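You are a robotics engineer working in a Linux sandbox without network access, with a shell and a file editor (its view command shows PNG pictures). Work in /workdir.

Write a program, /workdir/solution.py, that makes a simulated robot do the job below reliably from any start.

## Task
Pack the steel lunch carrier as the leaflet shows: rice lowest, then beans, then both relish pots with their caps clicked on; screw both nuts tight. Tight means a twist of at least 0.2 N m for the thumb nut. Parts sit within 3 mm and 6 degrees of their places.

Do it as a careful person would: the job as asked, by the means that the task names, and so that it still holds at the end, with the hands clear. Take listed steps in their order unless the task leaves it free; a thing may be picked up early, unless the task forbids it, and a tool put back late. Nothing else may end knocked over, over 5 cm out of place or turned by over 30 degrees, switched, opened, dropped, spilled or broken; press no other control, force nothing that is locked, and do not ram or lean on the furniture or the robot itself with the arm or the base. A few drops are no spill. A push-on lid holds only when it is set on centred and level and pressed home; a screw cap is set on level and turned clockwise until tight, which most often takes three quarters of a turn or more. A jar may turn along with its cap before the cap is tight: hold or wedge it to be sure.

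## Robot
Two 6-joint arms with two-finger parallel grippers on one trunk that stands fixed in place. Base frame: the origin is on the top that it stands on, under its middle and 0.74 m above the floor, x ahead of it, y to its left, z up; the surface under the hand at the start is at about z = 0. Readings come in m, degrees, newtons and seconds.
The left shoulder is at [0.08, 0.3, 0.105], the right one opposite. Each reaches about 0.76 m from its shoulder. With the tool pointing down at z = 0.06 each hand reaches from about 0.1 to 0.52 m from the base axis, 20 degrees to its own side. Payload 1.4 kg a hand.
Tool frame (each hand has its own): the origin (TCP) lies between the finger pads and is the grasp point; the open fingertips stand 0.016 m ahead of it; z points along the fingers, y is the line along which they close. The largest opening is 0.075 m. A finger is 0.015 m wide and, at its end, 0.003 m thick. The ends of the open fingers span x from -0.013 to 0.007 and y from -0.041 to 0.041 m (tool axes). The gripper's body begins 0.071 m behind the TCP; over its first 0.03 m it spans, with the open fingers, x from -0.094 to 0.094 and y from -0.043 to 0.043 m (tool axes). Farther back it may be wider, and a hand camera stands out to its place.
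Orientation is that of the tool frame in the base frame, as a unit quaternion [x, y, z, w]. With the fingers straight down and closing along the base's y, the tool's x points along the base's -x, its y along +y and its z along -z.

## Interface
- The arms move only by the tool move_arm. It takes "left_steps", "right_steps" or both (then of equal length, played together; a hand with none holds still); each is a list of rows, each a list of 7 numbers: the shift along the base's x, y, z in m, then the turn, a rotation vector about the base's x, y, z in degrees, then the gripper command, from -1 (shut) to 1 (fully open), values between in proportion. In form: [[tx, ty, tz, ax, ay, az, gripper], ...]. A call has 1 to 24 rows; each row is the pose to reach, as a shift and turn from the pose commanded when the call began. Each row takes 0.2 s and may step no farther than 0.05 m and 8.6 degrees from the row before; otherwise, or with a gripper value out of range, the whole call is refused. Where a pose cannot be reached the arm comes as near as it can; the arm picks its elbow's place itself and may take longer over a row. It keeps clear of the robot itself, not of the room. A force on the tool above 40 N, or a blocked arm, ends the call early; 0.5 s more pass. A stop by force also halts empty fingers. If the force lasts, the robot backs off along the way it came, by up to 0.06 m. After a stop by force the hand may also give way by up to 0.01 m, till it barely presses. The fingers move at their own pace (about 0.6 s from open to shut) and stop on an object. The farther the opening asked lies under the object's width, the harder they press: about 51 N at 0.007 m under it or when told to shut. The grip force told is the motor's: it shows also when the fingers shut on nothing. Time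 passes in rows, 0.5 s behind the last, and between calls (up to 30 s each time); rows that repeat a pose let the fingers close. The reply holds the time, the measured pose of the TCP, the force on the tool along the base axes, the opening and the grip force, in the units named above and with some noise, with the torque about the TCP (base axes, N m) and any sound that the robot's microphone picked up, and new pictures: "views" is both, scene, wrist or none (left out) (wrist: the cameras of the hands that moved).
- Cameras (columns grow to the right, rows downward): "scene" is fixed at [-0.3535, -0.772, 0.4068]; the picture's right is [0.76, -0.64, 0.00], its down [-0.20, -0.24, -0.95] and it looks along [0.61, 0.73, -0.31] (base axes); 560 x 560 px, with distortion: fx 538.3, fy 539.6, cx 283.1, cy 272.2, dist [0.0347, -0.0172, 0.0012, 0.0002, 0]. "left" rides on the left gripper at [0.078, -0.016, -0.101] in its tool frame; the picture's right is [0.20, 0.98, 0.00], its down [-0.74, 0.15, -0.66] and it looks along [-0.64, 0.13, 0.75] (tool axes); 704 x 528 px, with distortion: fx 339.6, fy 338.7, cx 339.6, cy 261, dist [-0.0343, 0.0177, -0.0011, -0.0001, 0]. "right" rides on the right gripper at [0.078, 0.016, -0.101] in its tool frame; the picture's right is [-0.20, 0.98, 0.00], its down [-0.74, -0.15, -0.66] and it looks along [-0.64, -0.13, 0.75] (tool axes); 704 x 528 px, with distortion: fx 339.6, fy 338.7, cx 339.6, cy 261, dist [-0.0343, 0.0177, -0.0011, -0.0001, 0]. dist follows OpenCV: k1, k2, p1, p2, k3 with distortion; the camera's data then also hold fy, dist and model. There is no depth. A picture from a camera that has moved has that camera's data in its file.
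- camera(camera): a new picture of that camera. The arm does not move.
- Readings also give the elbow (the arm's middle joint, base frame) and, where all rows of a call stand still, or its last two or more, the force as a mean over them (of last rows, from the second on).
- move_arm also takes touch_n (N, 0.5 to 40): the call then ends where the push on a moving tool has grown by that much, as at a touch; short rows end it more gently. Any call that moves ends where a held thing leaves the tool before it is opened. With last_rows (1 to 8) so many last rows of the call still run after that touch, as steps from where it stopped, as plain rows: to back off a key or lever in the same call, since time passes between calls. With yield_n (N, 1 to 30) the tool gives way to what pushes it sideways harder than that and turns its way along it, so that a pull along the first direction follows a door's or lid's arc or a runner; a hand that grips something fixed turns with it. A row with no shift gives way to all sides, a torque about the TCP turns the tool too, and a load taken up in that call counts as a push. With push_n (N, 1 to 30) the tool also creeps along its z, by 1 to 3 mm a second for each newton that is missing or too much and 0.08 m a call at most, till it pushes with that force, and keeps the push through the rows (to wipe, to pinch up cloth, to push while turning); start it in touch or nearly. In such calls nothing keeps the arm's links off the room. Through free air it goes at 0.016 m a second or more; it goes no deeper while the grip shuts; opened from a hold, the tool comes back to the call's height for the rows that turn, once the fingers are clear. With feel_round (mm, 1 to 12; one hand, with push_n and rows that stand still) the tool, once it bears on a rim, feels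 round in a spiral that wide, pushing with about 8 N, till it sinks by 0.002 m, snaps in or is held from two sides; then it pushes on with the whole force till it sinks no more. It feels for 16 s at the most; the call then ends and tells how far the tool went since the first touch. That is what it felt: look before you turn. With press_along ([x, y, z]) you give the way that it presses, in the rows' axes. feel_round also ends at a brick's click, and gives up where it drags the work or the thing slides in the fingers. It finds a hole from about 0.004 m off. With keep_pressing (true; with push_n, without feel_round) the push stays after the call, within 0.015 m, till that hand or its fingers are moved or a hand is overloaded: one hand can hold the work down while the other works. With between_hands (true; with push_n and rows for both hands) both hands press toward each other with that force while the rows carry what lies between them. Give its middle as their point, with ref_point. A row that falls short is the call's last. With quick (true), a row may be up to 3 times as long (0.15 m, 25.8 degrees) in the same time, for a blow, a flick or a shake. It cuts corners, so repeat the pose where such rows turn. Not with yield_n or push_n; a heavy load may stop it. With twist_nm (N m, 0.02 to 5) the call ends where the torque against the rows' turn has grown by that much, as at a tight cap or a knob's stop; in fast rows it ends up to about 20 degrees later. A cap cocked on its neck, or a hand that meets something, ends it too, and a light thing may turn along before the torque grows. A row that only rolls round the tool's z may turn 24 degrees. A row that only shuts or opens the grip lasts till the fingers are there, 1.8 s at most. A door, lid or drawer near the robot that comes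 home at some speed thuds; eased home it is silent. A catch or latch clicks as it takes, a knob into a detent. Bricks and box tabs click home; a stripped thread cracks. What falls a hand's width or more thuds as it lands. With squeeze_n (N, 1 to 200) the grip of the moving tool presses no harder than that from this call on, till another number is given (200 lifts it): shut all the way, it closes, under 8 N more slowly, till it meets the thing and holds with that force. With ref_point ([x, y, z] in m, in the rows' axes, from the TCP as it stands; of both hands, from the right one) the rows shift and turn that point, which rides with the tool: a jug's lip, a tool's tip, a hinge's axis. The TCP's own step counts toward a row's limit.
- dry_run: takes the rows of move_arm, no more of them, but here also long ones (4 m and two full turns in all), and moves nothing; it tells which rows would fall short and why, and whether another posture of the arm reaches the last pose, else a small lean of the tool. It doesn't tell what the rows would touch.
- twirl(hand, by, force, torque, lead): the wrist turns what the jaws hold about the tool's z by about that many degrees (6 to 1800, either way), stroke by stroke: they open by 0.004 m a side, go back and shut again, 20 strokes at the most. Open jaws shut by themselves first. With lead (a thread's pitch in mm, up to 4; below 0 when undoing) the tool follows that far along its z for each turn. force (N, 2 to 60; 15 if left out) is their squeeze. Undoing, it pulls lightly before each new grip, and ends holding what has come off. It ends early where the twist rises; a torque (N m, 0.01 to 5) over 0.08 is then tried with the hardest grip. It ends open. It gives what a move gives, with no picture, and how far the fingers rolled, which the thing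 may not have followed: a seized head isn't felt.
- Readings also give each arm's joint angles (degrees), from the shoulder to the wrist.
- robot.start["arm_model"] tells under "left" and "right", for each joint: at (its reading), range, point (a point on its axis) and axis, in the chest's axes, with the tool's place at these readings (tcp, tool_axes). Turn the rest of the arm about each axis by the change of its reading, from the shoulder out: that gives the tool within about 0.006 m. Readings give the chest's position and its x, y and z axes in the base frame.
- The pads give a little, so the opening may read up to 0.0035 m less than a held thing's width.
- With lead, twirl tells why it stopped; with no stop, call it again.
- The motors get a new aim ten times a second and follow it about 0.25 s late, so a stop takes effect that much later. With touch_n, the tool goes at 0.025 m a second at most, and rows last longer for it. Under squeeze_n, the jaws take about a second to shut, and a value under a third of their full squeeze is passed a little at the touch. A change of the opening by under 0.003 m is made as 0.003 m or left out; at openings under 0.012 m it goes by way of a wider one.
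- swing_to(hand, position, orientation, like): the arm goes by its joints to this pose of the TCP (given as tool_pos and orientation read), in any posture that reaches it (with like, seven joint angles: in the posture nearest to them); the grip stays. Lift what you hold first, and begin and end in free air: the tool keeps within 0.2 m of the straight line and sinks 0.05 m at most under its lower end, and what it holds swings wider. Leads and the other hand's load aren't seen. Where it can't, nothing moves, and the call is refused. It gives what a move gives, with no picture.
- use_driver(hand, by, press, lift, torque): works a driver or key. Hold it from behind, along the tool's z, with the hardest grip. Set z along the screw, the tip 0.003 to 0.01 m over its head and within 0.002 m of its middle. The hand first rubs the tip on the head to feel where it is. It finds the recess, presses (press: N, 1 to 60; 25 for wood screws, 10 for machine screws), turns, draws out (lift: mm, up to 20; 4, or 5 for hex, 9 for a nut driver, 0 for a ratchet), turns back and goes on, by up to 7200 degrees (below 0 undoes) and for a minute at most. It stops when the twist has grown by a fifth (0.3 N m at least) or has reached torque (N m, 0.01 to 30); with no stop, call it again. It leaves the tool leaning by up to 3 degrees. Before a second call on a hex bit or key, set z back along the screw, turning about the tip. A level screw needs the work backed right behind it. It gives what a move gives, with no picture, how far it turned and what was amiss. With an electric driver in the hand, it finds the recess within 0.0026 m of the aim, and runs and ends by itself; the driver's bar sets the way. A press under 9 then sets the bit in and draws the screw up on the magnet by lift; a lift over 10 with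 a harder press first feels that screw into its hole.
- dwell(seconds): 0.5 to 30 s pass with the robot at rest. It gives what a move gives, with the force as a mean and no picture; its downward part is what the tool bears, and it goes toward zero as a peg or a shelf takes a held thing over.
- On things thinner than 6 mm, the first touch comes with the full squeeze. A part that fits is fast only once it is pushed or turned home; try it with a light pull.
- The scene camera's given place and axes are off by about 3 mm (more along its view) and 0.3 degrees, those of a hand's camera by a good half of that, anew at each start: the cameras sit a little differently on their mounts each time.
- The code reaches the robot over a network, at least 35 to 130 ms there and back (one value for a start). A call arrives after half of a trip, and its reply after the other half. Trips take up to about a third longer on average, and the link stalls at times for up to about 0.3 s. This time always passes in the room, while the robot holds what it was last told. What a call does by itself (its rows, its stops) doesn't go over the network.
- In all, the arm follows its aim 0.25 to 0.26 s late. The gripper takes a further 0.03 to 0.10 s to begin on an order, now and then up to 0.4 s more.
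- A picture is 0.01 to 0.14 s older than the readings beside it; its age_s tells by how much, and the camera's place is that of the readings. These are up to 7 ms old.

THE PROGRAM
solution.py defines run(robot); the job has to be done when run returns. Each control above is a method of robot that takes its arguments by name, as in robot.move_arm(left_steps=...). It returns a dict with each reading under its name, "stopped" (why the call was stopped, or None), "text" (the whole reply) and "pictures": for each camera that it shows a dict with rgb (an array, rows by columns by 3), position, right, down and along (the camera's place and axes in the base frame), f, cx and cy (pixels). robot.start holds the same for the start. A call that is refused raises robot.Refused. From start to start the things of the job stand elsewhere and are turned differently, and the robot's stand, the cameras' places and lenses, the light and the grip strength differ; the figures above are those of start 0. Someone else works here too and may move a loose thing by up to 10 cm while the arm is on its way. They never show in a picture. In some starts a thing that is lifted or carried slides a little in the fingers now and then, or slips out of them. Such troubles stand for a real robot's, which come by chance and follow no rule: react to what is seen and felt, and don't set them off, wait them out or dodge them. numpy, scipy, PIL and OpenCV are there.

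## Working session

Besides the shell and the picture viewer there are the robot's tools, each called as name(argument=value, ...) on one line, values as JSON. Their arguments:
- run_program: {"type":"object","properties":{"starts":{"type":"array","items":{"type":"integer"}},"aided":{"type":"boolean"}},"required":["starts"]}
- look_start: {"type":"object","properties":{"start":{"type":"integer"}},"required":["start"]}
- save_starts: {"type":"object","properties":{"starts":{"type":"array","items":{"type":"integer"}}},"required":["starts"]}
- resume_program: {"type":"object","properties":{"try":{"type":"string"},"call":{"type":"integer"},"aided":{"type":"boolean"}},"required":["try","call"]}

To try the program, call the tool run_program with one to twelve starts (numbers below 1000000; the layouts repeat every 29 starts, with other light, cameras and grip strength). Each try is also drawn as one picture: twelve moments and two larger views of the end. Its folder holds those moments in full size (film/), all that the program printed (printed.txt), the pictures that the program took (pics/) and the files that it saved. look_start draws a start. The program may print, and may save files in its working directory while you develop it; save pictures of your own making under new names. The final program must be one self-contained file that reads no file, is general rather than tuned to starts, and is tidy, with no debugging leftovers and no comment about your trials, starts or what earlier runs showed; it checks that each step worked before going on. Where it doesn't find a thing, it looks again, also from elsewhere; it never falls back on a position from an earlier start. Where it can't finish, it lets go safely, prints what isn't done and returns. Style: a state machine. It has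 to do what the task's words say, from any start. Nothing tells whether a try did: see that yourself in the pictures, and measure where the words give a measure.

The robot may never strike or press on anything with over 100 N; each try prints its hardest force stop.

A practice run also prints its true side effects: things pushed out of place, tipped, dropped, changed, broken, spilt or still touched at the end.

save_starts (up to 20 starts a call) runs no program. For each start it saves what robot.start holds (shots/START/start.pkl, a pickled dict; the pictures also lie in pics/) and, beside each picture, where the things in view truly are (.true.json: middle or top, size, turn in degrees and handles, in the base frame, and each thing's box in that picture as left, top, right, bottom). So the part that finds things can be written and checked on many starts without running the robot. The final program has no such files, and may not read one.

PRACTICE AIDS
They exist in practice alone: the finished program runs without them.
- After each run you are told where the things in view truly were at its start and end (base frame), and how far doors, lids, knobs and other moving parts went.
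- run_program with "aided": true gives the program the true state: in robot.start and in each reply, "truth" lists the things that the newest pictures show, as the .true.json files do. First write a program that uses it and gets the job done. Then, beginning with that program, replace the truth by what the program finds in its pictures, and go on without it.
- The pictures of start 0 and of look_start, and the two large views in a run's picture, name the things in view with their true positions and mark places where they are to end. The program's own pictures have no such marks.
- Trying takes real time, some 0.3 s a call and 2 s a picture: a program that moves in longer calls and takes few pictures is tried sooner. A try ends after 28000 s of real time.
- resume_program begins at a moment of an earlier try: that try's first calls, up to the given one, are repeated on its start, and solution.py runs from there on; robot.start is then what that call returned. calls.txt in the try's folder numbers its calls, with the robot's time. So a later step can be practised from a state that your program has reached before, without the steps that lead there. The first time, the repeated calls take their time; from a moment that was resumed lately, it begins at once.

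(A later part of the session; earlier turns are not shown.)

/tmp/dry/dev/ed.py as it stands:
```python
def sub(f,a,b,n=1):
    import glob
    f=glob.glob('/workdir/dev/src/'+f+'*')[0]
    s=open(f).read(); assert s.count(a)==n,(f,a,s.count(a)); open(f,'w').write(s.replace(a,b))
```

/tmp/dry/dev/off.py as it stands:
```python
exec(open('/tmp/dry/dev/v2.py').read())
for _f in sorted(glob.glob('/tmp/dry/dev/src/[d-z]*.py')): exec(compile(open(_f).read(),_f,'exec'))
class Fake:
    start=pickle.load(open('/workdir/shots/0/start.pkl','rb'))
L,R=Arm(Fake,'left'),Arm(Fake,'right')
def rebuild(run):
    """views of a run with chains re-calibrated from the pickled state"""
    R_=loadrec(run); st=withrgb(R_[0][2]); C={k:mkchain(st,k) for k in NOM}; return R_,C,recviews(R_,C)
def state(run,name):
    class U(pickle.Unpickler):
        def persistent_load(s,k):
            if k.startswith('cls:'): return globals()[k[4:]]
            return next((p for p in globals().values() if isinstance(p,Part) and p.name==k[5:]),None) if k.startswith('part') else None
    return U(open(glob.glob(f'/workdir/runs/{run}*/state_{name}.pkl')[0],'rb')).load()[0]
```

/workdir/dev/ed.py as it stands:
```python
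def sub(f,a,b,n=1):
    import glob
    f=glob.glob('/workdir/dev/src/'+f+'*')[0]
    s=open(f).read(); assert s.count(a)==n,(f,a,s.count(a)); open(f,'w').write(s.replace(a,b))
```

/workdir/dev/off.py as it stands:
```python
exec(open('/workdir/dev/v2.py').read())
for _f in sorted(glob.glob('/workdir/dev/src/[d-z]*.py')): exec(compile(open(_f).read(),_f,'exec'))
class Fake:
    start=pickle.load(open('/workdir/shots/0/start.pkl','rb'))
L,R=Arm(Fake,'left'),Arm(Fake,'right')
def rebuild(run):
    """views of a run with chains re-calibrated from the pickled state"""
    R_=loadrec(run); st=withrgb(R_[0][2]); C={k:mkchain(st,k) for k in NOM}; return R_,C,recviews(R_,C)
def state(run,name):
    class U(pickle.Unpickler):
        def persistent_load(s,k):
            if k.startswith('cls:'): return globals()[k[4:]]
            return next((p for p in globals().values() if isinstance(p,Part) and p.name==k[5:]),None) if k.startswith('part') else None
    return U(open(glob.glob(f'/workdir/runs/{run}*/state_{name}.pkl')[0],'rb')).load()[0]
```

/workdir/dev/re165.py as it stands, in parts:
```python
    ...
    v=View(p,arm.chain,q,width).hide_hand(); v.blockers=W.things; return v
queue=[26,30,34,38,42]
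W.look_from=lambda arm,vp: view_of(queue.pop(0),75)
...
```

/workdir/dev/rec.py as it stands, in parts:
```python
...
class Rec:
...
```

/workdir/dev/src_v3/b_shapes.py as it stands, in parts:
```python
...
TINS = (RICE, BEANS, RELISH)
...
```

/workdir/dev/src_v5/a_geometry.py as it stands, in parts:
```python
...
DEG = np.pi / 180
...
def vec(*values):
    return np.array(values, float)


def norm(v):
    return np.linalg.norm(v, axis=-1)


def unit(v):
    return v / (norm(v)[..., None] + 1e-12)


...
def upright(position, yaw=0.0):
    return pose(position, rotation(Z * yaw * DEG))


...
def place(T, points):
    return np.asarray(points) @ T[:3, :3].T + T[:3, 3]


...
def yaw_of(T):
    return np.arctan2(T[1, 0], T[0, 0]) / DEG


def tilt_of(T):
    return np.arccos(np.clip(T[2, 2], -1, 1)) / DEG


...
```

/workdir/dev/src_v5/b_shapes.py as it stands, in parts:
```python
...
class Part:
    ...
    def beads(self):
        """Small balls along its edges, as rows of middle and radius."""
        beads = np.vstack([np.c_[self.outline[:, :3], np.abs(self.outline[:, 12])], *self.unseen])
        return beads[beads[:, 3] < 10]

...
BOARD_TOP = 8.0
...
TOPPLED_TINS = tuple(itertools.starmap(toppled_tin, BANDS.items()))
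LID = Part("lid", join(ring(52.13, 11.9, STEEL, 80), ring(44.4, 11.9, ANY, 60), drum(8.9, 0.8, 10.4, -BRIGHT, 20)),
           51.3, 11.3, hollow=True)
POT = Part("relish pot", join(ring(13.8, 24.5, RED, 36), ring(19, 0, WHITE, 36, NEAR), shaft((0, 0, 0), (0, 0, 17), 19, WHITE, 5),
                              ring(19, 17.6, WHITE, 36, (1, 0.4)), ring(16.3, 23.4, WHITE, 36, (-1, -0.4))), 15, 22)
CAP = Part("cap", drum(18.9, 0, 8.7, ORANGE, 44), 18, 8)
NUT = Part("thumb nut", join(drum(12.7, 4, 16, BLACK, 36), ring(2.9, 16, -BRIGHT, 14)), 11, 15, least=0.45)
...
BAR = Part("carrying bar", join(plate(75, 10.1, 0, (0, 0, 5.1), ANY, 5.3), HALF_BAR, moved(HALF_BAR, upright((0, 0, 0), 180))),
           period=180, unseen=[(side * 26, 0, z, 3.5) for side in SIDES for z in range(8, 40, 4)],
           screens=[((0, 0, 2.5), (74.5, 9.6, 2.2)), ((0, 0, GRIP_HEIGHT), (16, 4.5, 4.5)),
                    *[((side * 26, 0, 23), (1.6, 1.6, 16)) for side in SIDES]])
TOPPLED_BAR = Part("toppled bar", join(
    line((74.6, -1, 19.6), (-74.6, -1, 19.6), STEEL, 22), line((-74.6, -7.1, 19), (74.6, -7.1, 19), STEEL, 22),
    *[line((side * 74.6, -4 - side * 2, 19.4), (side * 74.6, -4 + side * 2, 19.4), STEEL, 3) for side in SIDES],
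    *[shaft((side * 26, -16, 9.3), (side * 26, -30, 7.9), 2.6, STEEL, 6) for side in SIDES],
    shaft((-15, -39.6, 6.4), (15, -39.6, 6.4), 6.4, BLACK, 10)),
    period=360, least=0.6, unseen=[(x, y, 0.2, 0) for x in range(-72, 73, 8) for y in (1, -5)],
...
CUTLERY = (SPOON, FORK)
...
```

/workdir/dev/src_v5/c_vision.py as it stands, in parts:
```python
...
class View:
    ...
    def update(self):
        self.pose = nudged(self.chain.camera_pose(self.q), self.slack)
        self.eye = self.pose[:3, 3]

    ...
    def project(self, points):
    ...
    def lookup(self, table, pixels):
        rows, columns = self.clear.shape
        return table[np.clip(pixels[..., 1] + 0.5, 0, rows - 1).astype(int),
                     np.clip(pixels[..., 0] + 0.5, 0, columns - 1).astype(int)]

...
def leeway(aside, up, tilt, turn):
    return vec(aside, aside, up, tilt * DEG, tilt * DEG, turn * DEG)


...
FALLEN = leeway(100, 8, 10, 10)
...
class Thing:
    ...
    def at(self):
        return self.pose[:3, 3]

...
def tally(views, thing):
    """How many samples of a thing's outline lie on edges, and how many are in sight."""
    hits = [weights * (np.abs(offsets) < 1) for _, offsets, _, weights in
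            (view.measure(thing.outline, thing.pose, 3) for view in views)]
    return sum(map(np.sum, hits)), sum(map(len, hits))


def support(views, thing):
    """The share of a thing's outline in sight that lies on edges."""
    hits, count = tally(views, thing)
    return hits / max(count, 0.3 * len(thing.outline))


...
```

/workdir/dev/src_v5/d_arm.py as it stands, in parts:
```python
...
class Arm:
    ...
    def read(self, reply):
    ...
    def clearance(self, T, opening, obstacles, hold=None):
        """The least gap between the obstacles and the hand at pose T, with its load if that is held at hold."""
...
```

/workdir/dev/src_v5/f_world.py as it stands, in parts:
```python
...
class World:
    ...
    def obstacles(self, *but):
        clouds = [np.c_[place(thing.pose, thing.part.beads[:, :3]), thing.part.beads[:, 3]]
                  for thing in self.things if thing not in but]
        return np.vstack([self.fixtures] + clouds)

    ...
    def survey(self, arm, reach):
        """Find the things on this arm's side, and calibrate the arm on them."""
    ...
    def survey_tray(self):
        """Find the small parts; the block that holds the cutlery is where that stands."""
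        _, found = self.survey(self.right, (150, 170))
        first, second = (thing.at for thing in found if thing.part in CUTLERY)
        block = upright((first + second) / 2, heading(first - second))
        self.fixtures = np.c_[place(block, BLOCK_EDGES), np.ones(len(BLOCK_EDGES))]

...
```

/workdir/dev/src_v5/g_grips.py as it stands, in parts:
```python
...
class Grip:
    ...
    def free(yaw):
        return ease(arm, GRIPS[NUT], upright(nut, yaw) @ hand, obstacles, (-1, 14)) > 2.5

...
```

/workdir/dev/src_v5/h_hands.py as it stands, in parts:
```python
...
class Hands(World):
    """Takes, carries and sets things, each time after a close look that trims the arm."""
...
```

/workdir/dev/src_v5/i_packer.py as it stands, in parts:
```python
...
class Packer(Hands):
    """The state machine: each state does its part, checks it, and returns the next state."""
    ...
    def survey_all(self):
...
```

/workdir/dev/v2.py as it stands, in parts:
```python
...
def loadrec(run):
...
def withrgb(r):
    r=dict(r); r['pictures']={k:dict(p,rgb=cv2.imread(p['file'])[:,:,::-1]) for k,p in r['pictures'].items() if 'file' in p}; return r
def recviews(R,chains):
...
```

View /tmp/m.png

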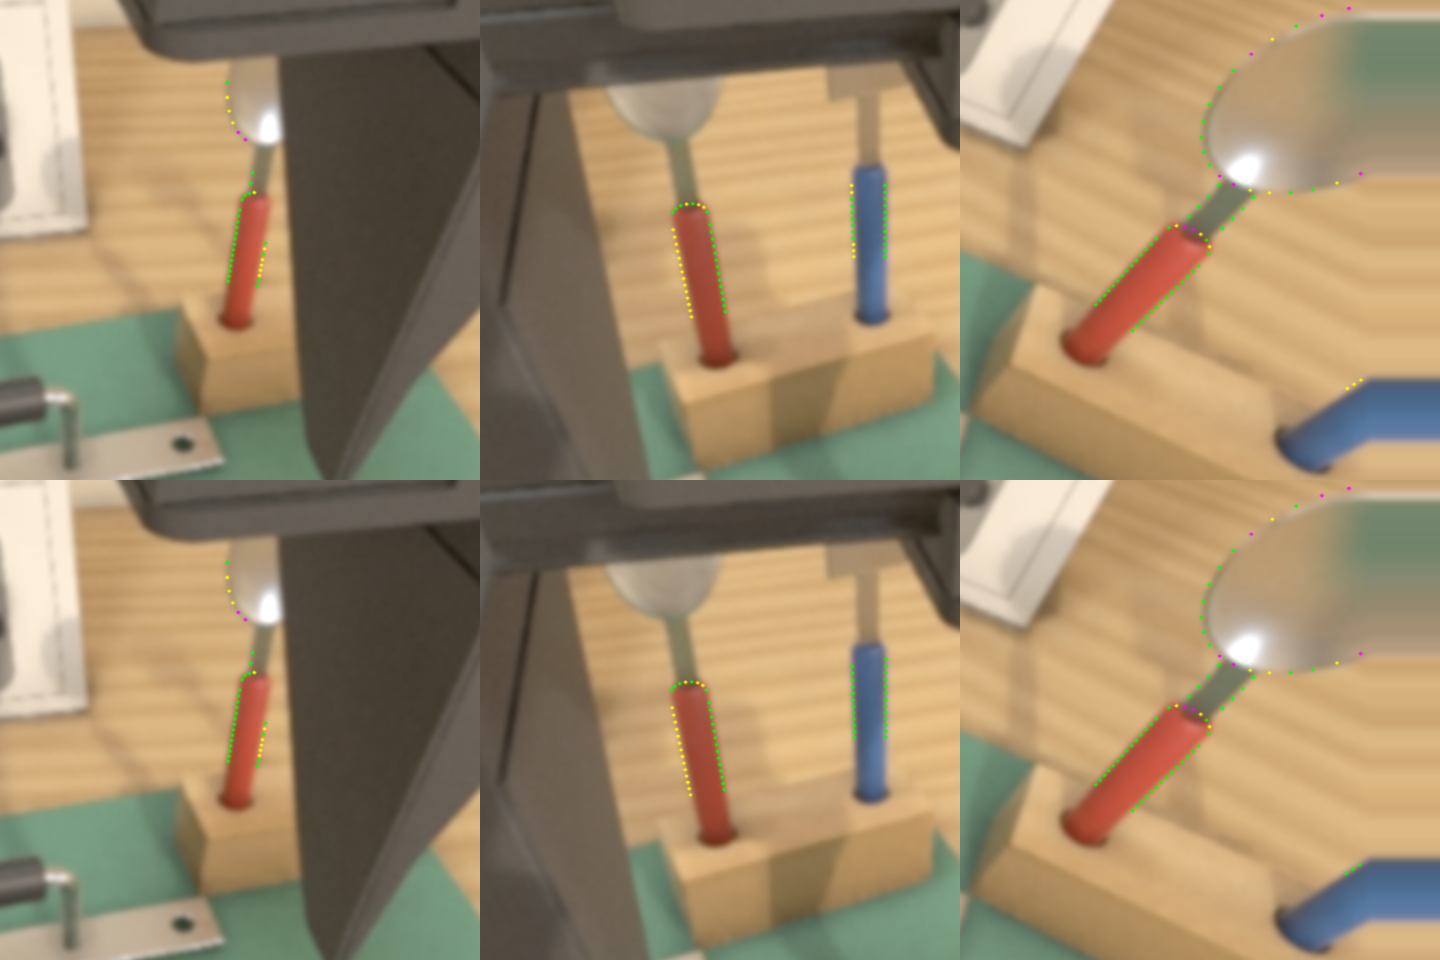

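```bash
cd /workdir/dev; cat > sv.py <<'EOF'
exec(open('/workdir/dev/off.py').read())
def say(*a): pass
def drawn(*a): pass
def one(run):
    R_=loadrec(run)
    class F: start=withrgb(R_[0][2]); n=0
    W=Hands(F); arm=W.right
    V=recviews(R_[1:60],{'right':arm.chain})
    def lf(arm,vp):
        v=V.pop(0); v.update(); v.blockers=W.things; return v
    W.look_from=lf; W.survey_tray(); views,found=W.surveys[arm]
    return run,len(views),[(t.part.name,[int(tally([v],t)[0]) for v in views]) for t in found if t.part in CUTLERY],min(sum(support([v],t)>.45 for v in views) for t in found if t.part not in CUTLERY)
import multiprocessing as mp
runs=[os.path.basename(d) for d in sorted(glob.glob('/workdir/runs/065*')+glob.glob('/workdir/runs/071*')) if os.path.exists(d+'/rec.pkl')]
with mp.Pool(os.cpu_count()) as p:
    for r in p.imap(one,runs): print(r)
EOF
nproc; OMP_NUM_THREADS=1 timeout 500 python3 sv.py
```

```text
2
('065_start126', 4, [('fork', [0, 4, 0, 46]), ('spoon', [46, 10, 49, 68])], np.int64(3))
('065_start127', 3, [('fork', [0, 37, 1]), ('spoon', [35, 39, 50])], np.int64(2))
('065_start128', 3, [('fork', [0, 38, 23]), ('spoon', [35, 42, 54])], np.int64(2))
('065_start129', 3, [('fork', [0, 38, 0]), ('spoon', [0, 39, 44])], np.int64(2))
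('065_start130', 3, [('spoon', [8, 28, 52]), ('fork', [0, 23, 0])], np.int64(2))
('065_start131', 3, [('fork', [0, 37, 8]), ('spoon', [22, 41, 52])], np.int64(2))
('065_start133', 3, [('fork', [0, 36, 0]), ('spoon', [0, 38, 44])], np.int64(2))
('065_start134', 3, [('fork', [0, 39, 0]), ('spoon', [0, 40, 47])], np.int64(2))
('065_start135', 3, [('fork', [0, 38, 20]), ('spoon', [24, 41, 52])], np.int64(2))
('065_start136', 3, [('fork', [0, 35, 4]), ('spoon', [18, 36, 52])], np.int64(2))
('065_start137', 3, [('fork', [0, 39, 3]), ('spoon', [27, 41, 52])], np.int64(2))
('065_start138', 3, [('fork', [0, 39, 22]), ('spoon', [36, 42, 52])], np.int64(2))
('071_start151', 3, [('fork', [0, 36, 0]), ('spoon', [0, 37, 43])], np.int64(2))
('071_start152', 4, [('fork', [0, 12, 12, 55]), ('spoon', [38, 15, 48, 61])], np.int64(2))
('071_start153', 3, [('fork', [0, 38, 22]), ('spoon', [5, 36, 53])], np.int64(2))
('071_start154', 3, [('fork', [0, 38, 14]), ('spoon', [43, 42, 50])], np.int64(2))
('071_start155', 4, [('fork', [0, 6, 0, 62]), ('spoon', [45, 10, 45, 58])], np.int64(3))
('071_start156', 3, [('fork', [0, 34, 4]), ('spoon', [31, 40, 51])], np.int64(1))
('071_start157', 3, [('fork', [0, 51, 12]), ('spoon', [38, 46, 49])], np.int64(2))
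('071_start158', 3, [('fork', [0, 36, 0]), ('spoon', [0, 38, 45])], np.int64(2))
('071_start159', 3, [('fork', [0, 28, 0]), ('spoon', [8, 35, 49])], np.int64(2))
('071_start160', 3, [('fork', [0, 33, 14]), ('spoon', [21, 35, 55])], np.int64(2))
('071_start162', 3, [('fork', [0, 37, 0]), ('spoon', [0, 37, 50])], np.int64(2))
('071_start163', 3, [('fork', [0, 35, 0]), ('spoon', [0, 38, 47])], np.int64(2))
```

```bash
cd /workdir/dev; cat > e80.py <<'EOF'
from ed import sub
sub('f_','''    def survey(self, arm, reach):
        """Find the things on this arm's side, and calibrate the arm on them."""''','''    def survey(self, arm, reach, fewest):
        """Find the things on this arm's side, in no fewer pictures than this, and calibrate the arm on them."""''')
sub('f_','if number >= 3 and len(found)','if number >= fewest and len(found)')
sub('f_','self.survey(self.left, (180, 230))','self.survey(self.left, (180, 230), 3)')
sub('f_','self.survey(self.right, (150, 170))','self.survey(self.right, (150, 170), 4)')
sub('e_','''    tries += [(lean, FALLEN, 0.12) for lean in (np.zeros(6), *leans)]
''','''    tries += [(lean, FALLEN, 0.12) for lean in (np.zeros(6), *leans)]
    if part in CUTLERY:
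        tries = [(np.eye(6)[5] * turn * DEG, IN_ITS_HOLE, -0.05) for turn in range(0, 180, 15)]
''')
sub('e_','''        if tilt_of(thing.pose) < steepest and -3 < place(thing.pose, part.beads[:, :3])[:, 2].min() < 25:
            found.append''','''        rests = tilt_of(thing.pose) < steepest and -3 < place(thing.pose, part.beads[:, :3])[:, 2].min() < 25
        if rests and (part not in CUTLERY or shows_handle(view, thing)):
            found.append''')
sub('e_','''def spot_fallen(''','''def shows_handle(view, thing):
    """Whether the picture has the colour of a spoon's or fork's handle where that should be."""
    handle = thing.outline[norm(thing.outline[:, 9:12]) > 0]
    colours = unit(view.lookup(view.image, view.project(place(thing.pose, handle[:, :3]))))
    return np.median((colours * handle[:, 9:12]).sum(-1)) > -0.08


def spot_fallen(''')
sub('c_','''VIEW_SLACK =''','''IN_ITS_HOLE = leeway(100, 0.3, 1.5, 10)
VIEW_SLACK =''')
sub('h_','''        def free(T):
            return arm.clearance(T, arm.opening, self.obstacles(thing)) > 8
''','''        def free(T):
            top = BOARD_TOP + thing.part.beads[:, 2].max()
            return T[2, 3] > top + 35 and arm.clearance(T, arm.opening, self.obstacles(thing)) > 8
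''')
EOF
python3 e80.py; sed -i 's/^queue=\[26,30,34,38,42\]/queue=[26,30,34,34,38,42]/' re165.py; python3 re165.py | tail -13; python3 - <<'EOF'
exec(open('/workdir/dev/off.py').read())
for p in (*TINS,*TOPPLED_TINS,LID,POT,CAP,NUT,BAR,TOPPLED_BAR,*CUTLERY): print(p.name,round(8+p.beads[:,2].max()+35))
EOF
```

```text
905 11.3 [(0.79, [338.0, -414.0, 8.0], 106, np.float64(0.3)), (0.78, [338.0, -414.0, 8.0], 106, np.float64(0.3)), (0.74, [339.0, -414.0, 8.0], -90, np.float64(0.6))]
908 11.3 [(0.81, [342.0, -416.0, 8.0], -68, np.float64(1.4)), (0.73, [342.0, -416.0, 8.0], 159, np.float64(1.2)), (0.63, [345.0, -419.0, 8.0], 131, np.float64(0.8))]
911 10.1 [(0.73, [338.0, -414.0, 8.0], 104, np.float64(0.4)), (0.72, [338.0, -414.0, 8.0], -78, np.float64(0.3)), (0.72, [338.0, -414.0, 8.0], 103, np.float64(0.3))]
914 11.6 [(0.77, [337.0, -413.0, 8.0], 111, np.float64(0.3)), (0.71, [338.0, -413.0, 8.0], 117, np.float64(0.1)), (0.7, [338.0, -413.0, 8.0], 118, np.float64(0.2))]
917 10.2 [(0.79, [345.0, -395.0, 8.0], 125, np.float64(5.3)), (0.75, [345.0, -394.0, 8.0], 125, np.float64(5.5)), (0.44, [349.0, -393.0, 8.0], -94, np.float64(2.0))]
920 10.6 [(0.49, [341.0, -393.0, 8.0], -37, np.float64(4.2)), (0.42, [342.0, -392.0, 8.0], -104, np.float64(2.8)), (0.38, [341.0, -392.0, 8.0], -177, np.float64(3.5))]
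924 10.1 []
927 10.3 []
930 10.6 [(0.93, [350.0, -400.0, 8.0], -145, np.float64(5.4)), (0.88, [349.0, -399.0, 8.0], -134, np.float64(4.8)), (0.87, [349.0, -399.0, 8.0], -69, np.float64(5.3))]
934 9.9 [(0.8, [349.0, -401.0, 8.0], -75, np.float64(5.6)), (0.78, [348.0, -400.0, 8.0], -73, np.float64(5.5)), (0.76, [347.0, -400.0, 8.0], -163, np.float64(5.7))]
937 10.8 [(0.76, [349.0, -398.0, 8.0], 90, np.float64(2.6)), (0.75, [350.0, -399.0, 8.0], 84, np.float64(1.9)), (0.74, [350.0, -399.0, 8.0], 87, np.float64(2.3))]
940 10.4 [(0.82, [349.0, -400.0, 8.0], -73, np.float64(5.7)), (0.81, [349.0, -400.0, 8.0], -74, np.float64(5.8)), (0.81, [348.0, -399.0, 8.0], -72, np.float64(5.6))]
944 10.6 [(0.82, [354.0, -400.0, 8.0], 116, np.float64(5.1)), (0.73, [351.0, -399.0, 8.0], 88, np.float64(4.1)), (0.72, [351.0, -398.0, 8.0], 143, np.float64(2.8))]
rice tin 88
bean tin 88
relish tin 88
toppled rice tin 143
toppled bean tin 143
toppled relish tin 143
lid 55
relish pot 68
cap 52
thumb nut 59
carrying bar 87
toppled bar 63
spoon 183
fork 178
```

View /tmp/m.png

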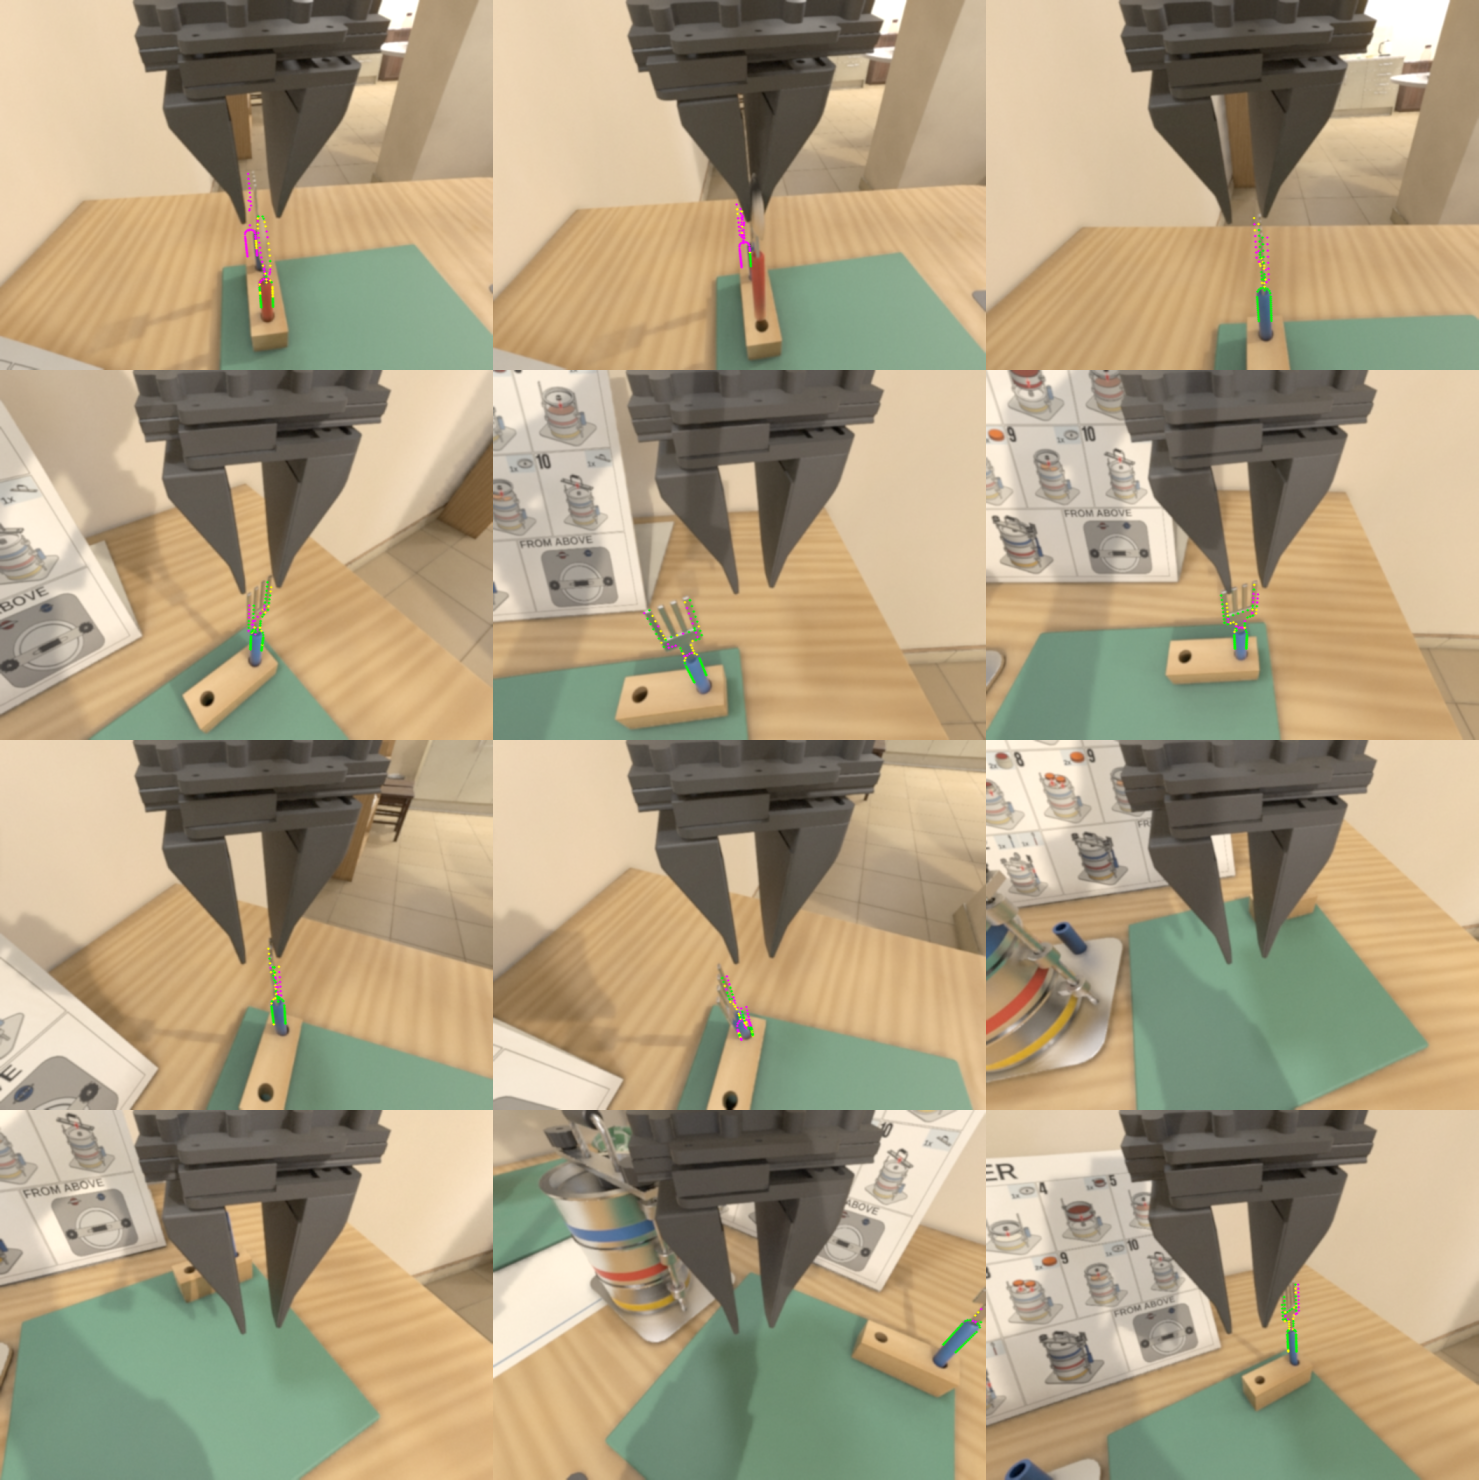

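```bash
cd /workdir/dev; cat > e81.py <<'EOF'
from ed import sub
sub('e_','IN_ITS_HOLE, -0.05)','IN_ITS_HOLE, 0)')
sub('e_','steepest = 28 if part in (LID, *TINS) else 6','steepest = 28 if part in (LID, *TINS) else 9 if part in CUTLERY else 6')
EOF
python3 e81.py; sed -n 28,58p src/e_survey.py
cat > x20.py <<'EOF'
def run(robot):
    r=Rec(robot); W=Packer(r)
    for s in W.steps[:-2]: s.done=True
    def first():
        W.survey_all()
        rng=np.random.default_rng(int(abs(W.frame.at[0])*1000))
        for t in W.things:
            if t.part in CUTLERY:
                say('SURVEY',t.part.name,t.at,yaw_of(t.pose),[int(tally([v],t)[0]) for v in W.surveys[W.right][0]])
                t.pose=upright(t.at+vec(rng.choice((-1,1))*rng.uniform(7,11),rng.uniform(-4,4),0),yaw_of(t.pose)+rng.uniform(-14,14))
        return W.next_step
    W.run(first)
EOF
./build.sh rec.py x20.py
```

```text
def shows_handle(view, thing):
    """Whether the picture has the colour of a spoon's or fork's handle where that should be."""
    handle = thing.outline[norm(thing.outline[:, 9:12]) > 0]
    colours = unit(view.lookup(view.image, view.project(place(thing.pose, handle[:, :3]))))
    return np.median((colours * handle[:, 9:12]).sum(-1)) > -0.08


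def spot_fallen(view, part, around, reach):
    """Things of this part that have come to rest level, on a board or beside it, or askew, each with its support."""
    steepest = 28 if part in (LID, *TINS) else 9 if part in CUTLERY else 6
    leans = [np.r_[Z * (lean / 2 - 2), rotation(Z * way * DEG) @ X * lean * DEG]
             for lean in range(10, steepest, 10) for way in range(0, 360, 60)]
    tries = [(-np.eye(6)[2] * drop, LEVEL, 0) for drop in (0, BOARD_TOP)]
    tries += [(lean, FALLEN, 0.12) for lean in (np.zeros(6), *leans)]
    if part in CUTLERY:
        tries = [(np.eye(6)[5] * turn * DEG, IN_ITS_HOLE, 0) for turn in range(0, 180, 15)]
    found, blockers = [], view.blockers
    for T, (lean, spread, doubt) in itertools.product(guesses([view], part, around, reach, 3, part.period / 2), tries):
        thing = Thing(part, nudged(T, lean), spread)
        view.blockers = [*blockers, thing]
        quality = fit_alone(view, thing, (12, 9, 6, 4, 3, 2, 2))
        rests = tilt_of(thing.pose) < steepest and -3 < place(thing.pose, part.beads[:, :3])[:, 2].min() < 25
        if rests and (part not in CUTLERY or shows_handle(view, thing)):
            found.append((quality - doubt, thing))
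    view.blockers = blockers
    return found


def sifted(views, things, stock):
    """The things that all pictures support best: no two at one place, and no more of a part than its stock."""
2214 ../solution.py
```

run_program(starts=[165,130,159,168,170,173], aided=true)

```text
start 165: the program ran to its end; ended at 203 s after 97 calls; force stops 0; side effects: none; picture: runs/074_start165/film.png
truly, at the start (base frame, m): lunch carrier frame middle [0.269, -0.086, 0.084], turned -91.0 degrees; rice tin middle [0.205, 0.314, 0.031], turned 0.0 degrees; dished tin lid middle [0.363, 0.444, 0.015], turned 180.0 degrees; bean tin middle [0.205, 0.184, 0.031], turned 0.0 degrees; dished tin lid middle [0.363, 0.314, 0.015], turned 180.0 degrees; relish tin middle [0.205, 0.444, 0.031], turned 0.0 degrees; dished tin lid middle [0.363, 0.184, 0.015], turned 180.0 degrees; relish pot middle [0.157, -0.238, 0.02], turned -175.0 degrees; relish pot middle [0.163, -0.305, 0.02], turned -175.0 degrees; carrying bar middle [0.29, -0.272, 0.032], turned -85.0 degrees; red lunch spoon middle [0.328, -0.359, 0.078], turned -85.0 degrees; blue lunch fork middle [0.332, -0.409, 0.077], turned -85.0 degrees; relish pot cap middle [0.225, -0.232, 0.013], turned -175.0 degrees; thumb nut middle [0.171, -0.412, 0.016], turned -175.0 degrees; relish pot cap middle [0.23, -0.3, 0.013], turned -175.0 degrees; thumb nut middle [0.239, -0.406, 0.016], turned -175.0 degrees
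truly, at the end (base frame, m): lunch carrier frame middle [0.269, -0.086, 0.084], turned -91.0 degrees; rice tin middle [0.205, 0.314, 0.031], turned 0.0 degrees; dished tin lid middle [0.363, 0.444, 0.015], turned 180.0 degrees; bean tin middle [0.205, 0.184, 0.031], turned 0.0 degrees; dished tin lid middle [0.363, 0.314, 0.015], turned 180.0 degrees; relish tin middle [0.205, 0.444, 0.031], turned 0.0 degrees; dished tin lid middle [0.363, 0.184, 0.015], turned 180.0 degrees; relish pot middle [0.157, -0.238, 0.02], turned -175.0 degrees; relish pot middle [0.163, -0.305, 0.02], turned -175.0 degrees; carrying bar middle [0.29, -0.272, 0.032], turned -85.0 degrees; red lunch spoon middle [0.327, -0.057, 0.076], turned 90.0 degrees; blue lunch fork middle [0.327, -0.117, 0.075], turned 88.0 degrees; relish pot cap middle [0.225, -0.232, 0.013], turned -175.0 degrees; thumb nut middle [0.171, -0.412, 0.016], turned -175.0 degrees; relish pot cap middle [0.23, -0.3, 0.013], turned -175.0 degrees; thumb nut middle [0.239, -0.406, 0.016], turned -175.0 degrees
spoon: the spoon is not where it was
The lunch carrier is packed.

start 130: the program ran to its end; ended at 228 s after 104 calls; force stops 0; side effects: none; picture: runs/074_start130/film.png
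truly, at the start (base frame, m): lunch carrier frame middle [0.268, -0.077, 0.084], turned -80.0 degrees; rice tin middle [0.205, 0.314, 0.031], turned 0.0 degrees; dished tin lid middle [0.363, 0.444, 0.015], turned 180.0 degrees; bean tin middle [0.205, 0.184, 0.031], turned 0.0 degrees; dished tin lid middle [0.363, 0.314, 0.015], turned 180.0 degrees; relish tin middle [0.205, 0.444, 0.031], turned 0.0 degrees; dished tin lid middle [0.363, 0.184, 0.015], turned 180.0 degrees; relish pot middle [0.162, -0.249, 0.02], turned -175.0 degrees; relish pot middle [0.167, -0.317, 0.02], turned -175.0 degrees; carrying bar middle [0.295, -0.283, 0.032], turned -85.0 degrees; red lunch spoon middle [0.332, -0.37, 0.078], turned -85.0 degrees; blue lunch fork middle [0.336, -0.42, 0.077], turned -85.0 degrees; relish pot cap middle [0.229, -0.243, 0.013], turned -175.0 degrees; thumb nut middle [0.176, -0.423, 0.016], turned -175.0 degrees; relish pot cap middle [0.235, -0.311, 0.013], turned -175.0 degrees; thumb nut middle [0.244, -0.418, 0.016], turned -175.0 degrees
truly, at the end (base frame, m): lunch carrier frame middle [0.268, -0.077, 0.084], turned -80.0 degrees; rice tin middle [0.205, 0.314, 0.031], turned 0.0 degrees; dished tin lid middle [0.363, 0.444, 0.015], turned 180.0 degrees; bean tin middle [0.205, 0.184, 0.031], turned 0.0 degrees; dished tin lid middle [0.363, 0.314, 0.015], turned 180.0 degrees; relish tin middle [0.205, 0.444, 0.031], turned 0.0 degrees; dished tin lid middle [0.363, 0.184, 0.015], turned 180.0 degrees; relish pot middle [0.162, -0.249, 0.02], turned -175.0 degrees; relish pot middle [0.167, -0.317, 0.02], turned -175.0 degrees; carrying bar middle [0.295, -0.283, 0.032], turned -85.0 degrees; red lunch spoon middle [0.319, -0.037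, 0.076], turned 101.0 degrees; blue lunch fork middle [0.33, -0.096, 0.075], turned 101.0 degrees; relish pot cap middle [0.229, -0.243, 0.013], turned -175.0 degrees; thumb nut middle [0.176, -0.423, 0.016], turned -175.0 degrees; relish pot cap middle [0.235, -0.311, 0.013], turned -175.0 degrees; thumb nut middle [0.244, -0.418, 0.016], turned -175.0 degrees
spoon: the spoon is not where it was
fork: the fork is not where it was
The lunch carrier is packed.

start 159: the program ran to its end; ended at 235 s after 102 calls; force stops 0; side effects: none; picture: runs/074_start159/film.png
truly, at the start (base frame, m): lunch carrier frame middle [0.268, -0.077, 0.084], turned -80.0 degrees; rice tin middle [0.205, 0.314, 0.031], turned 0.0 degrees; dished tin lid middle [0.363, 0.444, 0.015], turned 180.0 degrees; bean tin middle [0.205, 0.184, 0.031], turned 0.0 degrees; dished tin lid middle [0.363, 0.314, 0.015], turned 180.0 degrees; relish tin middle [0.205, 0.444, 0.031], turned 0.0 degrees; dished tin lid middle [0.363, 0.184, 0.015], turned 180.0 degrees; relish pot middle [0.167, -0.317, 0.02], turned -175.0 degrees; carrying bar middle [0.295, -0.283, 0.032], turned -85.0 degrees; red lunch spoon middle [0.332, -0.37, 0.078], turned -85.0 degrees; blue lunch fork middle [0.336, -0.42, 0.077], turned -85.0 degrees; relish pot cap middle [0.229, -0.243, 0.013], turned -175.0 degrees; thumb nut middle [0.176, -0.423, 0.016], turned -175.0 degrees; relish pot cap middle [0.235, -0.311, 0.013], turned -175.0 degrees; thumb nut middle [0.244, -0.418, 0.016], turned -175.0 degrees; large green board middle [0.275, 0.314, 0.004], turned -90.0 degrees
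truly, at the end (base frame, m): lunch carrier frame middle [0.268, -0.077, 0.084], turned -80.0 degrees; rice tin middle [0.205, 0.314, 0.031], turned 0.0 degrees; dished tin lid middle [0.363, 0.444, 0.015], turned 180.0 degrees; bean tin middle [0.205, 0.184, 0.031], turned 0.0 degrees; dished tin lid middle [0.363, 0.314, 0.015], turned 180.0 degrees; relish tin middle [0.205, 0.444, 0.031], turned 0.0 degrees; dished tin lid middle [0.363, 0.184, 0.015], turned 180.0 degrees; relish pot middle [0.162, -0.249, 0.02], turned -175.0 degrees; relish pot middle [0.167, -0.317, 0.02], turned -175.0 degrees; carrying bar middle [0.295, -0.283, 0.032], turned -85.0 degrees; red lunch spoon middle [0.319, -0.037, 0.076], turned 100.0 degrees; blue lunch fork middle [0.33, -0.096, 0.075], turned 100.0 degrees; relish pot cap middle [0.229, -0.243, 0.013], turned -175.0 degrees; thumb nut middle [0.176, -0.423, 0.016], turned -175.0 degrees; relish pot cap middle [0.235, -0.311, 0.013], turned -175.0 degrees; thumb nut middle [0.244, -0.418, 0.016], turned -175.0 degrees
spoon: the spoon is not where it was
fork: the fork is not where it was
The lunch carrier is packed.

start 168: the program ran to its end; ended at 203 s after 105 calls; force stops 0; side effects: none; picture: runs/074_start168/film.png
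truly, at the start (base frame, m): lunch carrier frame middle [0.218, -0.084, 0.084], turned -94.0 degrees; rice tin middle [0.205, 0.314, 0.031], turned 0.0 degrees; dished tin lid middle [0.363, 0.444, 0.015], turned 180.0 degrees; bean tin middle [0.205, 0.184, 0.031], turned 0.0 degrees; dished tin lid middle [0.363, 0.314, 0.015], turned 180.0 degrees; relish tin middle [0.205, 0.444, 0.031], turned 0.0 degrees; dished tin lid middle [0.363, 0.184, 0.015], turned 180.0 degrees; relish pot middle [0.16, -0.289, 0.02], turned 180.0 degrees; carrying bar middle [0.29, -0.266, 0.032], turned -90.0 degrees; red lunch spoon middle [0.32, -0.356, 0.078], turned -90.0 degrees; blue lunch fork middle [0.32, -0.406, 0.077], turned -90.0 degrees; thumb nut middle [0.16, -0.396, 0.016], turned 180.0 degrees; relish pot cap middle [0.228, -0.289, 0.013], turned 180.0 degrees; thumb nut middle [0.228, -0.396, 0.016], turned 180.0 degrees; large green board middle [0.275, 0.314, 0.004], turned -90.0 degrees; small green board middle [0.245, -0.311, 0.019], turned -90.0 degrees
truly, at the end (base frame, m): lunch carrier frame middle [0.218, -0.084, 0.084], turned -94.0 degrees; rice tin middle [0.205, 0.314, 0.031], turned 0.0 degrees; dished tin lid middle [0.363, 0.444, 0.015], turned 180.0 degrees; bean tin middle [0.205, 0.184, 0.031], turned 0.0 degrees; dished tin lid middle [0.363, 0.314, 0.015], turned 180.0 degrees; relish tin middle [0.205, 0.444, 0.031], turned 0.0 degrees; dished tin lid middle [0.363, 0.184, 0.015], turned 180.0 degrees; relish pot middle [0.16, -0.221, 0.02], turned 180.0 degrees; relish pot middle [0.16, -0.289, 0.02], turned 180.0 degrees; carrying bar middle [0.29, -0.266, 0.032], turned -90.0 degrees; red lunch spoon middle [0.277, -0.058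, 0.076], turned 87.0 degrees; blue lunch fork middle [0.273, -0.118, 0.075], turned 86.0 degrees; relish pot cap middle [0.228, -0.221, 0.013], turned 180.0 degrees; thumb nut middle [0.16, -0.396, 0.016], turned 180.0 degrees; relish pot cap middle [0.228, -0.289, 0.013], turned 180.0 degrees; thumb nut middle [0.228, -0.396, 0.016], turned 180.0 degrees
spoon: the spoon is not where it was
The lunch carrier is packed.

start 170: the program ran to its end; ended at 167 s after 89 calls; force stops 0; side effects: none; picture: runs/074_start170/film.png
truly, at the start (base frame, m): lunch carrier frame middle [0.243, -0.082, 0.084], turned -97.0 degrees; rice tin middle [0.205, 0.314, 0.031], turned 0.0 degrees; dished tin lid middle [0.363, 0.444, 0.015], turned 180.0 degrees; bean tin middle [0.205, 0.184, 0.031], turned 0.0 degrees; dished tin lid middle [0.363, 0.314, 0.015], turned 180.0 degrees; relish tin middle [0.205, 0.444, 0.031], turned 0.0 degrees; dished tin lid middle [0.363, 0.184, 0.015], turned 180.0 degrees; relish pot middle [0.16, -0.299, 0.02], turned -177.0 degrees; carrying bar middle [0.288, -0.269, 0.032], turned -87.0 degrees; red lunch spoon middle [0.323, -0.357, 0.078], turned -87.0 degrees; blue lunch fork middle [0.325, -0.407, 0.077], turned -87.0 degrees; thumb nut middle [0.165, -0.405, 0.016], turned -177.0 degrees; relish pot cap middle [0.227, -0.295, 0.013], turned -177.0 degrees; thumb nut middle [0.233, -0.402, 0.016], turned -177.0 degrees; large green board middle [0.275, 0.314, 0.004], turned -90.0 degrees; small green board middle [0.246, -0.316, 0.019], turned -87.0 degrees
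truly, at the end (base frame, m): lunch carrier frame middle [0.243, -0.082, 0.084], turned -97.0 degrees; rice tin middle [0.205, 0.314, 0.031], turned 0.0 degrees; dished tin lid middle [0.363, 0.444, 0.015], turned 180.0 degrees; bean tin middle [0.205, 0.184, 0.031], turned 0.0 degrees; dished tin lid middle [0.363, 0.314, 0.015], turned 180.0 degrees; relish tin middle [0.205, 0.444, 0.031], turned 0.0 degrees; dished tin lid middle [0.363, 0.184, 0.015], turned 180.0 degrees; relish pot middle [0.156, -0.231, 0.02], turned -177.0 degrees; relish pot middle [0.16, -0.299, 0.02], turned -177.0 degrees; carrying bar middle [0.288, -0.269, 0.032], turned -87.0 degrees; red lunch spoon middle [0.304, -0.059, 0.076], turned 84.0 degrees; blue lunch fork middle [0.298, -0.118, 0.075], turned 83.0 degrees; relish pot cap middle [0.224, -0.227, 0.013], turned -177.0 degrees; thumb nut middle [0.165, -0.405, 0.016], turned -177.0 degrees; relish pot cap middle [0.227, -0.295, 0.013], turned -177.0 degrees; thumb nut middle [0.233, -0.402, 0.016], turned -177.0 degrees
The lunch carrier is packed.

start 173: the program ran to its end; ended at 221 s after 99 calls; force stops 0; side effects: none; picture: runs/074_start173/film.png
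truly, at the start (base frame, m): lunch carrier frame middle [0.214, -0.084, 0.084], turned -89.0 degrees; rice tin middle [0.205, 0.314, 0.031], turned 0.0 degrees; dished tin lid middle [0.363, 0.444, 0.015], turned 180.0 degrees; bean tin middle [0.205, 0.184, 0.031], turned 0.0 degrees; dished tin lid middle [0.363, 0.314, 0.015], turned 180.0 degrees; relish tin middle [0.205, 0.444, 0.031], turned 0.0 degrees; dished tin lid middle [0.363, 0.184, 0.015], turned 180.0 degrees; relish pot middle [0.172, -0.24, 0.02], turned 177.0 degrees; relish pot middle [0.168, -0.308, 0.02], turned 177.0 degrees; carrying bar middle [0.299, -0.293, 0.032], turned -93.0 degrees; red lunch spoon middle [0.324, -0.385, 0.078], turned -93.0 degrees; blue lunch fork middle [0.321, -0.435, 0.077], turned -93.0 degrees; relish pot cap middle [0.24, -0.244, 0.013], turned 177.0 degrees; thumb nut middle [0.161, -0.415, 0.016], turned 177.0 degrees; relish pot cap middle [0.236, -0.312, 0.013], turned 177.0 degrees; thumb nut middle [0.229, -0.419, 0.016], turned 177.0 degrees
truly, at the end (base frame, m): lunch carrier frame middle [0.214, -0.084, 0.084], turned -89.0 degrees; rice tin middle [0.205, 0.314, 0.031], turned 0.0 degrees; dished tin lid middle [0.363, 0.444, 0.015], turned 180.0 degrees; bean tin middle [0.205, 0.184, 0.031], turned 0.0 degrees; dished tin lid middle [0.363, 0.314, 0.015], turned 180.0 degrees; relish tin middle [0.205, 0.444, 0.031], turned 0.0 degrees; dished tin lid middle [0.363, 0.184, 0.015], turned 180.0 degrees; relish pot middle [0.172, -0.24, 0.02], turned 177.0 degrees; relish pot middle [0.168, -0.308, 0.02], turned 177.0 degrees; carrying bar middle [0.299, -0.293, 0.032], turned -93.0 degrees; red lunch spoon middle [0.271, -0.053, 0.076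], turned 91.0 degrees; blue lunch fork middle [0.272, -0.113, 0.075], turned 91.0 degrees; relish pot cap middle [0.24, -0.244, 0.013], turned 177.0 degrees; thumb nut middle [0.161, -0.415, 0.016], turned 177.0 degrees; relish pot cap middle [0.236, -0.312, 0.013], turned 177.0 degrees; thumb nut middle [0.229, -0.419, 0.016], turned 177.0 degrees
spoon: the spoon is not where it was
fork: the fork is not where it was
The lunch carrier is packed.
```

```bash
cd /workdir/runs; for d in 074_*; do echo $d; grep -h "SURVEY\|loose\|seen\|TROUBLE\|narrow" $d/log.txt | cut -c1-150; done
```

```text
074_start130
SURVEY fork [ 341.93 -414.12    8.  ] 82.0 [0, 24, 0, 20, 0, 0]
SURVEY spoon [ 337.   -364.29    8.04] 99.96 [8, 28, 51, 56, 0, 0]
   loose 0.16 [ 1.95 -0.33  0.    0.    0.    1.38] [-0.49  0.08 -0.01  0.03  0.1  -0.04]
TROUBLE the spoon is not where it was 38
  seen spoon 0.89 (array([ 337.52, -363.9 ,    7.99]), np.float64(-82.8943509127534), np.float64(0.5836895479036753))
  seen spoon 0.89 (array([ 337.18, -365.24,    7.99]), np.float64(87.44107339249665), np.float64(0.3074043831955976))
   loose 0.73 [ 1.23  0.42 -0.   -0.    0.    9.79] [-0.31 -0.1   0.15 -0.06 -0.24 -0.04]
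   loose 0.04 [-0.85  0.    0.   -0.   -0.    1.  ] [ 0.21 -0.   -0.03  0.01 -0.05  0.02]
TROUBLE the fork is not where it was 73
  seen fork 0.93 (array([ 342.85, -414.82,    7.99]), np.float64(-85.10336109803238), np.float64(0.6696050197869081))
  seen fork 0.81 (array([ 341.82, -413.31,    8.01]), np.float64(97.77654472857961), np.float64(0.5848037423707231))
   loose 0.6 [ 2.   -0.16 -0.09  0.18 -2.37 -6.52] [-0.28  0.02  0.02  0.    0.15  0.01]
074_start159
SURVEY fork [ 339.09 -414.23    8.  ] 82.0 [0, 28, 0, 19, 0, 0]
SURVEY spoon [ 334.67 -364.53    8.07] 99.78 [9, 36, 49, 54, 0, 0]
   loose 0.18 [-0.56  1.04 -0.   -0.    0.   -5.15] [ 0.14 -0.26  0.26 -0.12 -0.14  0.02]
TROUBLE the spoon is not where it was 38
  seen spoon 0.89 (array([ 336.51, -363.76,    8.  ]), np.float64(-79.48437229808412), np.float64(1.0828148556465338))
  seen spoon 0.88 (array([ 336.32, -365.05,    7.99]), np.float64(92.0139867110916), np.float64(0.507659558557251))
   loose 0.69 [-0.66  0.56  0.77 -0.89  0.41  3.38] [ 0.09 -0.08 -0.19  0.02 -0.05 -0.01]
   loose 0.44 [-2.11  0.99 -0.    0.    0.01 -6.32] [ 0.53 -0.25  0.16 -0.55 -1.34  0.06]
TROUBLE the fork is not where it was 72
  seen fork 0.87 (array([ 340.63, -415.1 ,    8.01]), np.float64(79.86150855823199), np.float64(0.26842226969182525))
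  seen fork 0.82 (array([ 339.07, -413.72,    8.  ]), np.float64(97.0328430023733), np.float64(0.32040059669285664))
   loose 0.72 [-1.25  0.23  0.   -0.   -0.01 -9.23] [ 0.31 -0.06 -0.16  0.05  0.69  0.04]
074_start165
SURVEY spoon [ 320.72 -358.21    7.98] 98.76 [36, 36, 50, 59, 0, 3]
SURVEY fork [ 329.18 -409.58    8.  ] 106.0 [0, 26, 5, 0, 0, 0]
   loose 0.16 [-0.88 -2.03  0.    0.   -0.    0.81] [ 0.22  0.51 -0.41  0.23 -0.02  0.02]
TROUBLE the spoon is not where it was 38
  seen spoon 0.84 (array([ 321.92, -357.23,    8.  ]), np.float64(95.03297084370891), np.float64(0.5840501534420329))
  seen spoon 0.84 (array([ 321.73, -358.71,    8.  ]), np.float64(91.56567323699333), np.float64(0.22610134889522526))
   loose 0.73 [ 0.01 -0.13 -0.   -0.    0.    6.51] [-0.    0.03  0.04  0.04 -0.01 -0.01]
   loose 0.72 [ 1.65  1.47 -0.   -0.   -0.01  3.38] [-0.41 -0.37  0.39 -0.16  0.77 -0.04]
074_start168
SURVEY fork [ 327.25 -405.1     8.11] 98.75 [0, 35, 18, 36, 0, 0]
SURVEY spoon [ 326.82 -355.03    7.98] 93.34 [33, 38, 52, 59, 0, 0]
   loose 0.21 [-0.03  1.92 -0.   -0.   -0.    0.94] [ 0.01 -0.48  0.34 -0.18  0.03  0.  ]
TROUBLE the spoon is not where it was 38
  seen spoon 0.83 (array([ 328.88, -354.93,    7.99]), np.float64(-87.26285993055312), np.float64(1.3437491575155758))
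  seen spoon 0.9 (array([ 327.2, -355.7,    8. ]), np.float64(84.7848349528311), np.float64(0.4884537452494648))
   loose 0.77 [ 2.1  -0.16  0.    0.    0.01  8.04] [-0.52  0.04 -0.03 -0.05 -0.44 -0.05]
   loose 0.7 [-3.14  2.02 -0.    0.    0.   -6.23] [ 0.79 -0.5   0.11 -0.28 -0.67  0.07]
074_start170
SURVEY fork [ 324.28 -407.38    8.08] 84.9 [0, 35, 22, 39, 0, 0]
SURVEY spoon [ 321.3  -357.38    8.03] 91.72 [31, 39, 58, 61, 0, 7]
   loose 0.73 [-3.27 -1.69  0.    0.    0.   -5.16] [ 0.82  0.42 -0.42  0.23 -0.64  0.07]
   loose 0.67 [-2.98 -0.67  0.    0.    0.   -6.79] [ 0.75  0.17 -0.53  0.05 -0.56  0.06]
074_start173
SURVEY fork [ 341.56 -427.78    7.99] 88.45 [0, 40, 0, 74, 0, 0]
SURVEY spoon [ 343.96 -378.01    8.1 ] 92.15 [0, 41, 48, 52, 0, 0]
   loose 0.21 [ 0.83  1.85 -0.   -0.    0.    2.87] [-0.21 -0.46  0.3  -0.21 -0.13 -0.02]
TROUBLE the spoon is not where it was 38
  seen spoon 0.89 (array([ 345.52, -377.74,    7.99]), np.float64(-90.52037196156533), np.float64(1.1625572667626742))
  seen spoon 0.86 (array([ 345.73, -378.06,    7.99]), np.float64(-95.47058944275453), np.float64(0.856128440047667))
   loose 0.78 [-0.64  1.01  0.57  0.84  0.82  7.2 ] [ 0.09 -0.14 -0.14 -0.05 -0.06 -0.03]
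   loose 0.29 [ 3.67 -0.99 -0.    0.    0.    1.76] [-0.92  0.25  0.02  0.05  0.2  -0.07]
TROUBLE the fork is not where it was 70
  seen fork 0.88 (array([ 343.43, -428.32,    8.  ]), np.float64(76.0182717932504), np.float64(0.4162321780765389))
  seen fork 0.82 (array([ 341.53, -428.  ,    8.  ]), np.float64(88.33356306514297), np.float64(0.6305135124706878))
   loose 0.62 [ 1.24  0.25  0.32 -0.18 -1.5   2.84] [-0.17 -0.03 -0.08  0.    0.1  -0.03]
```

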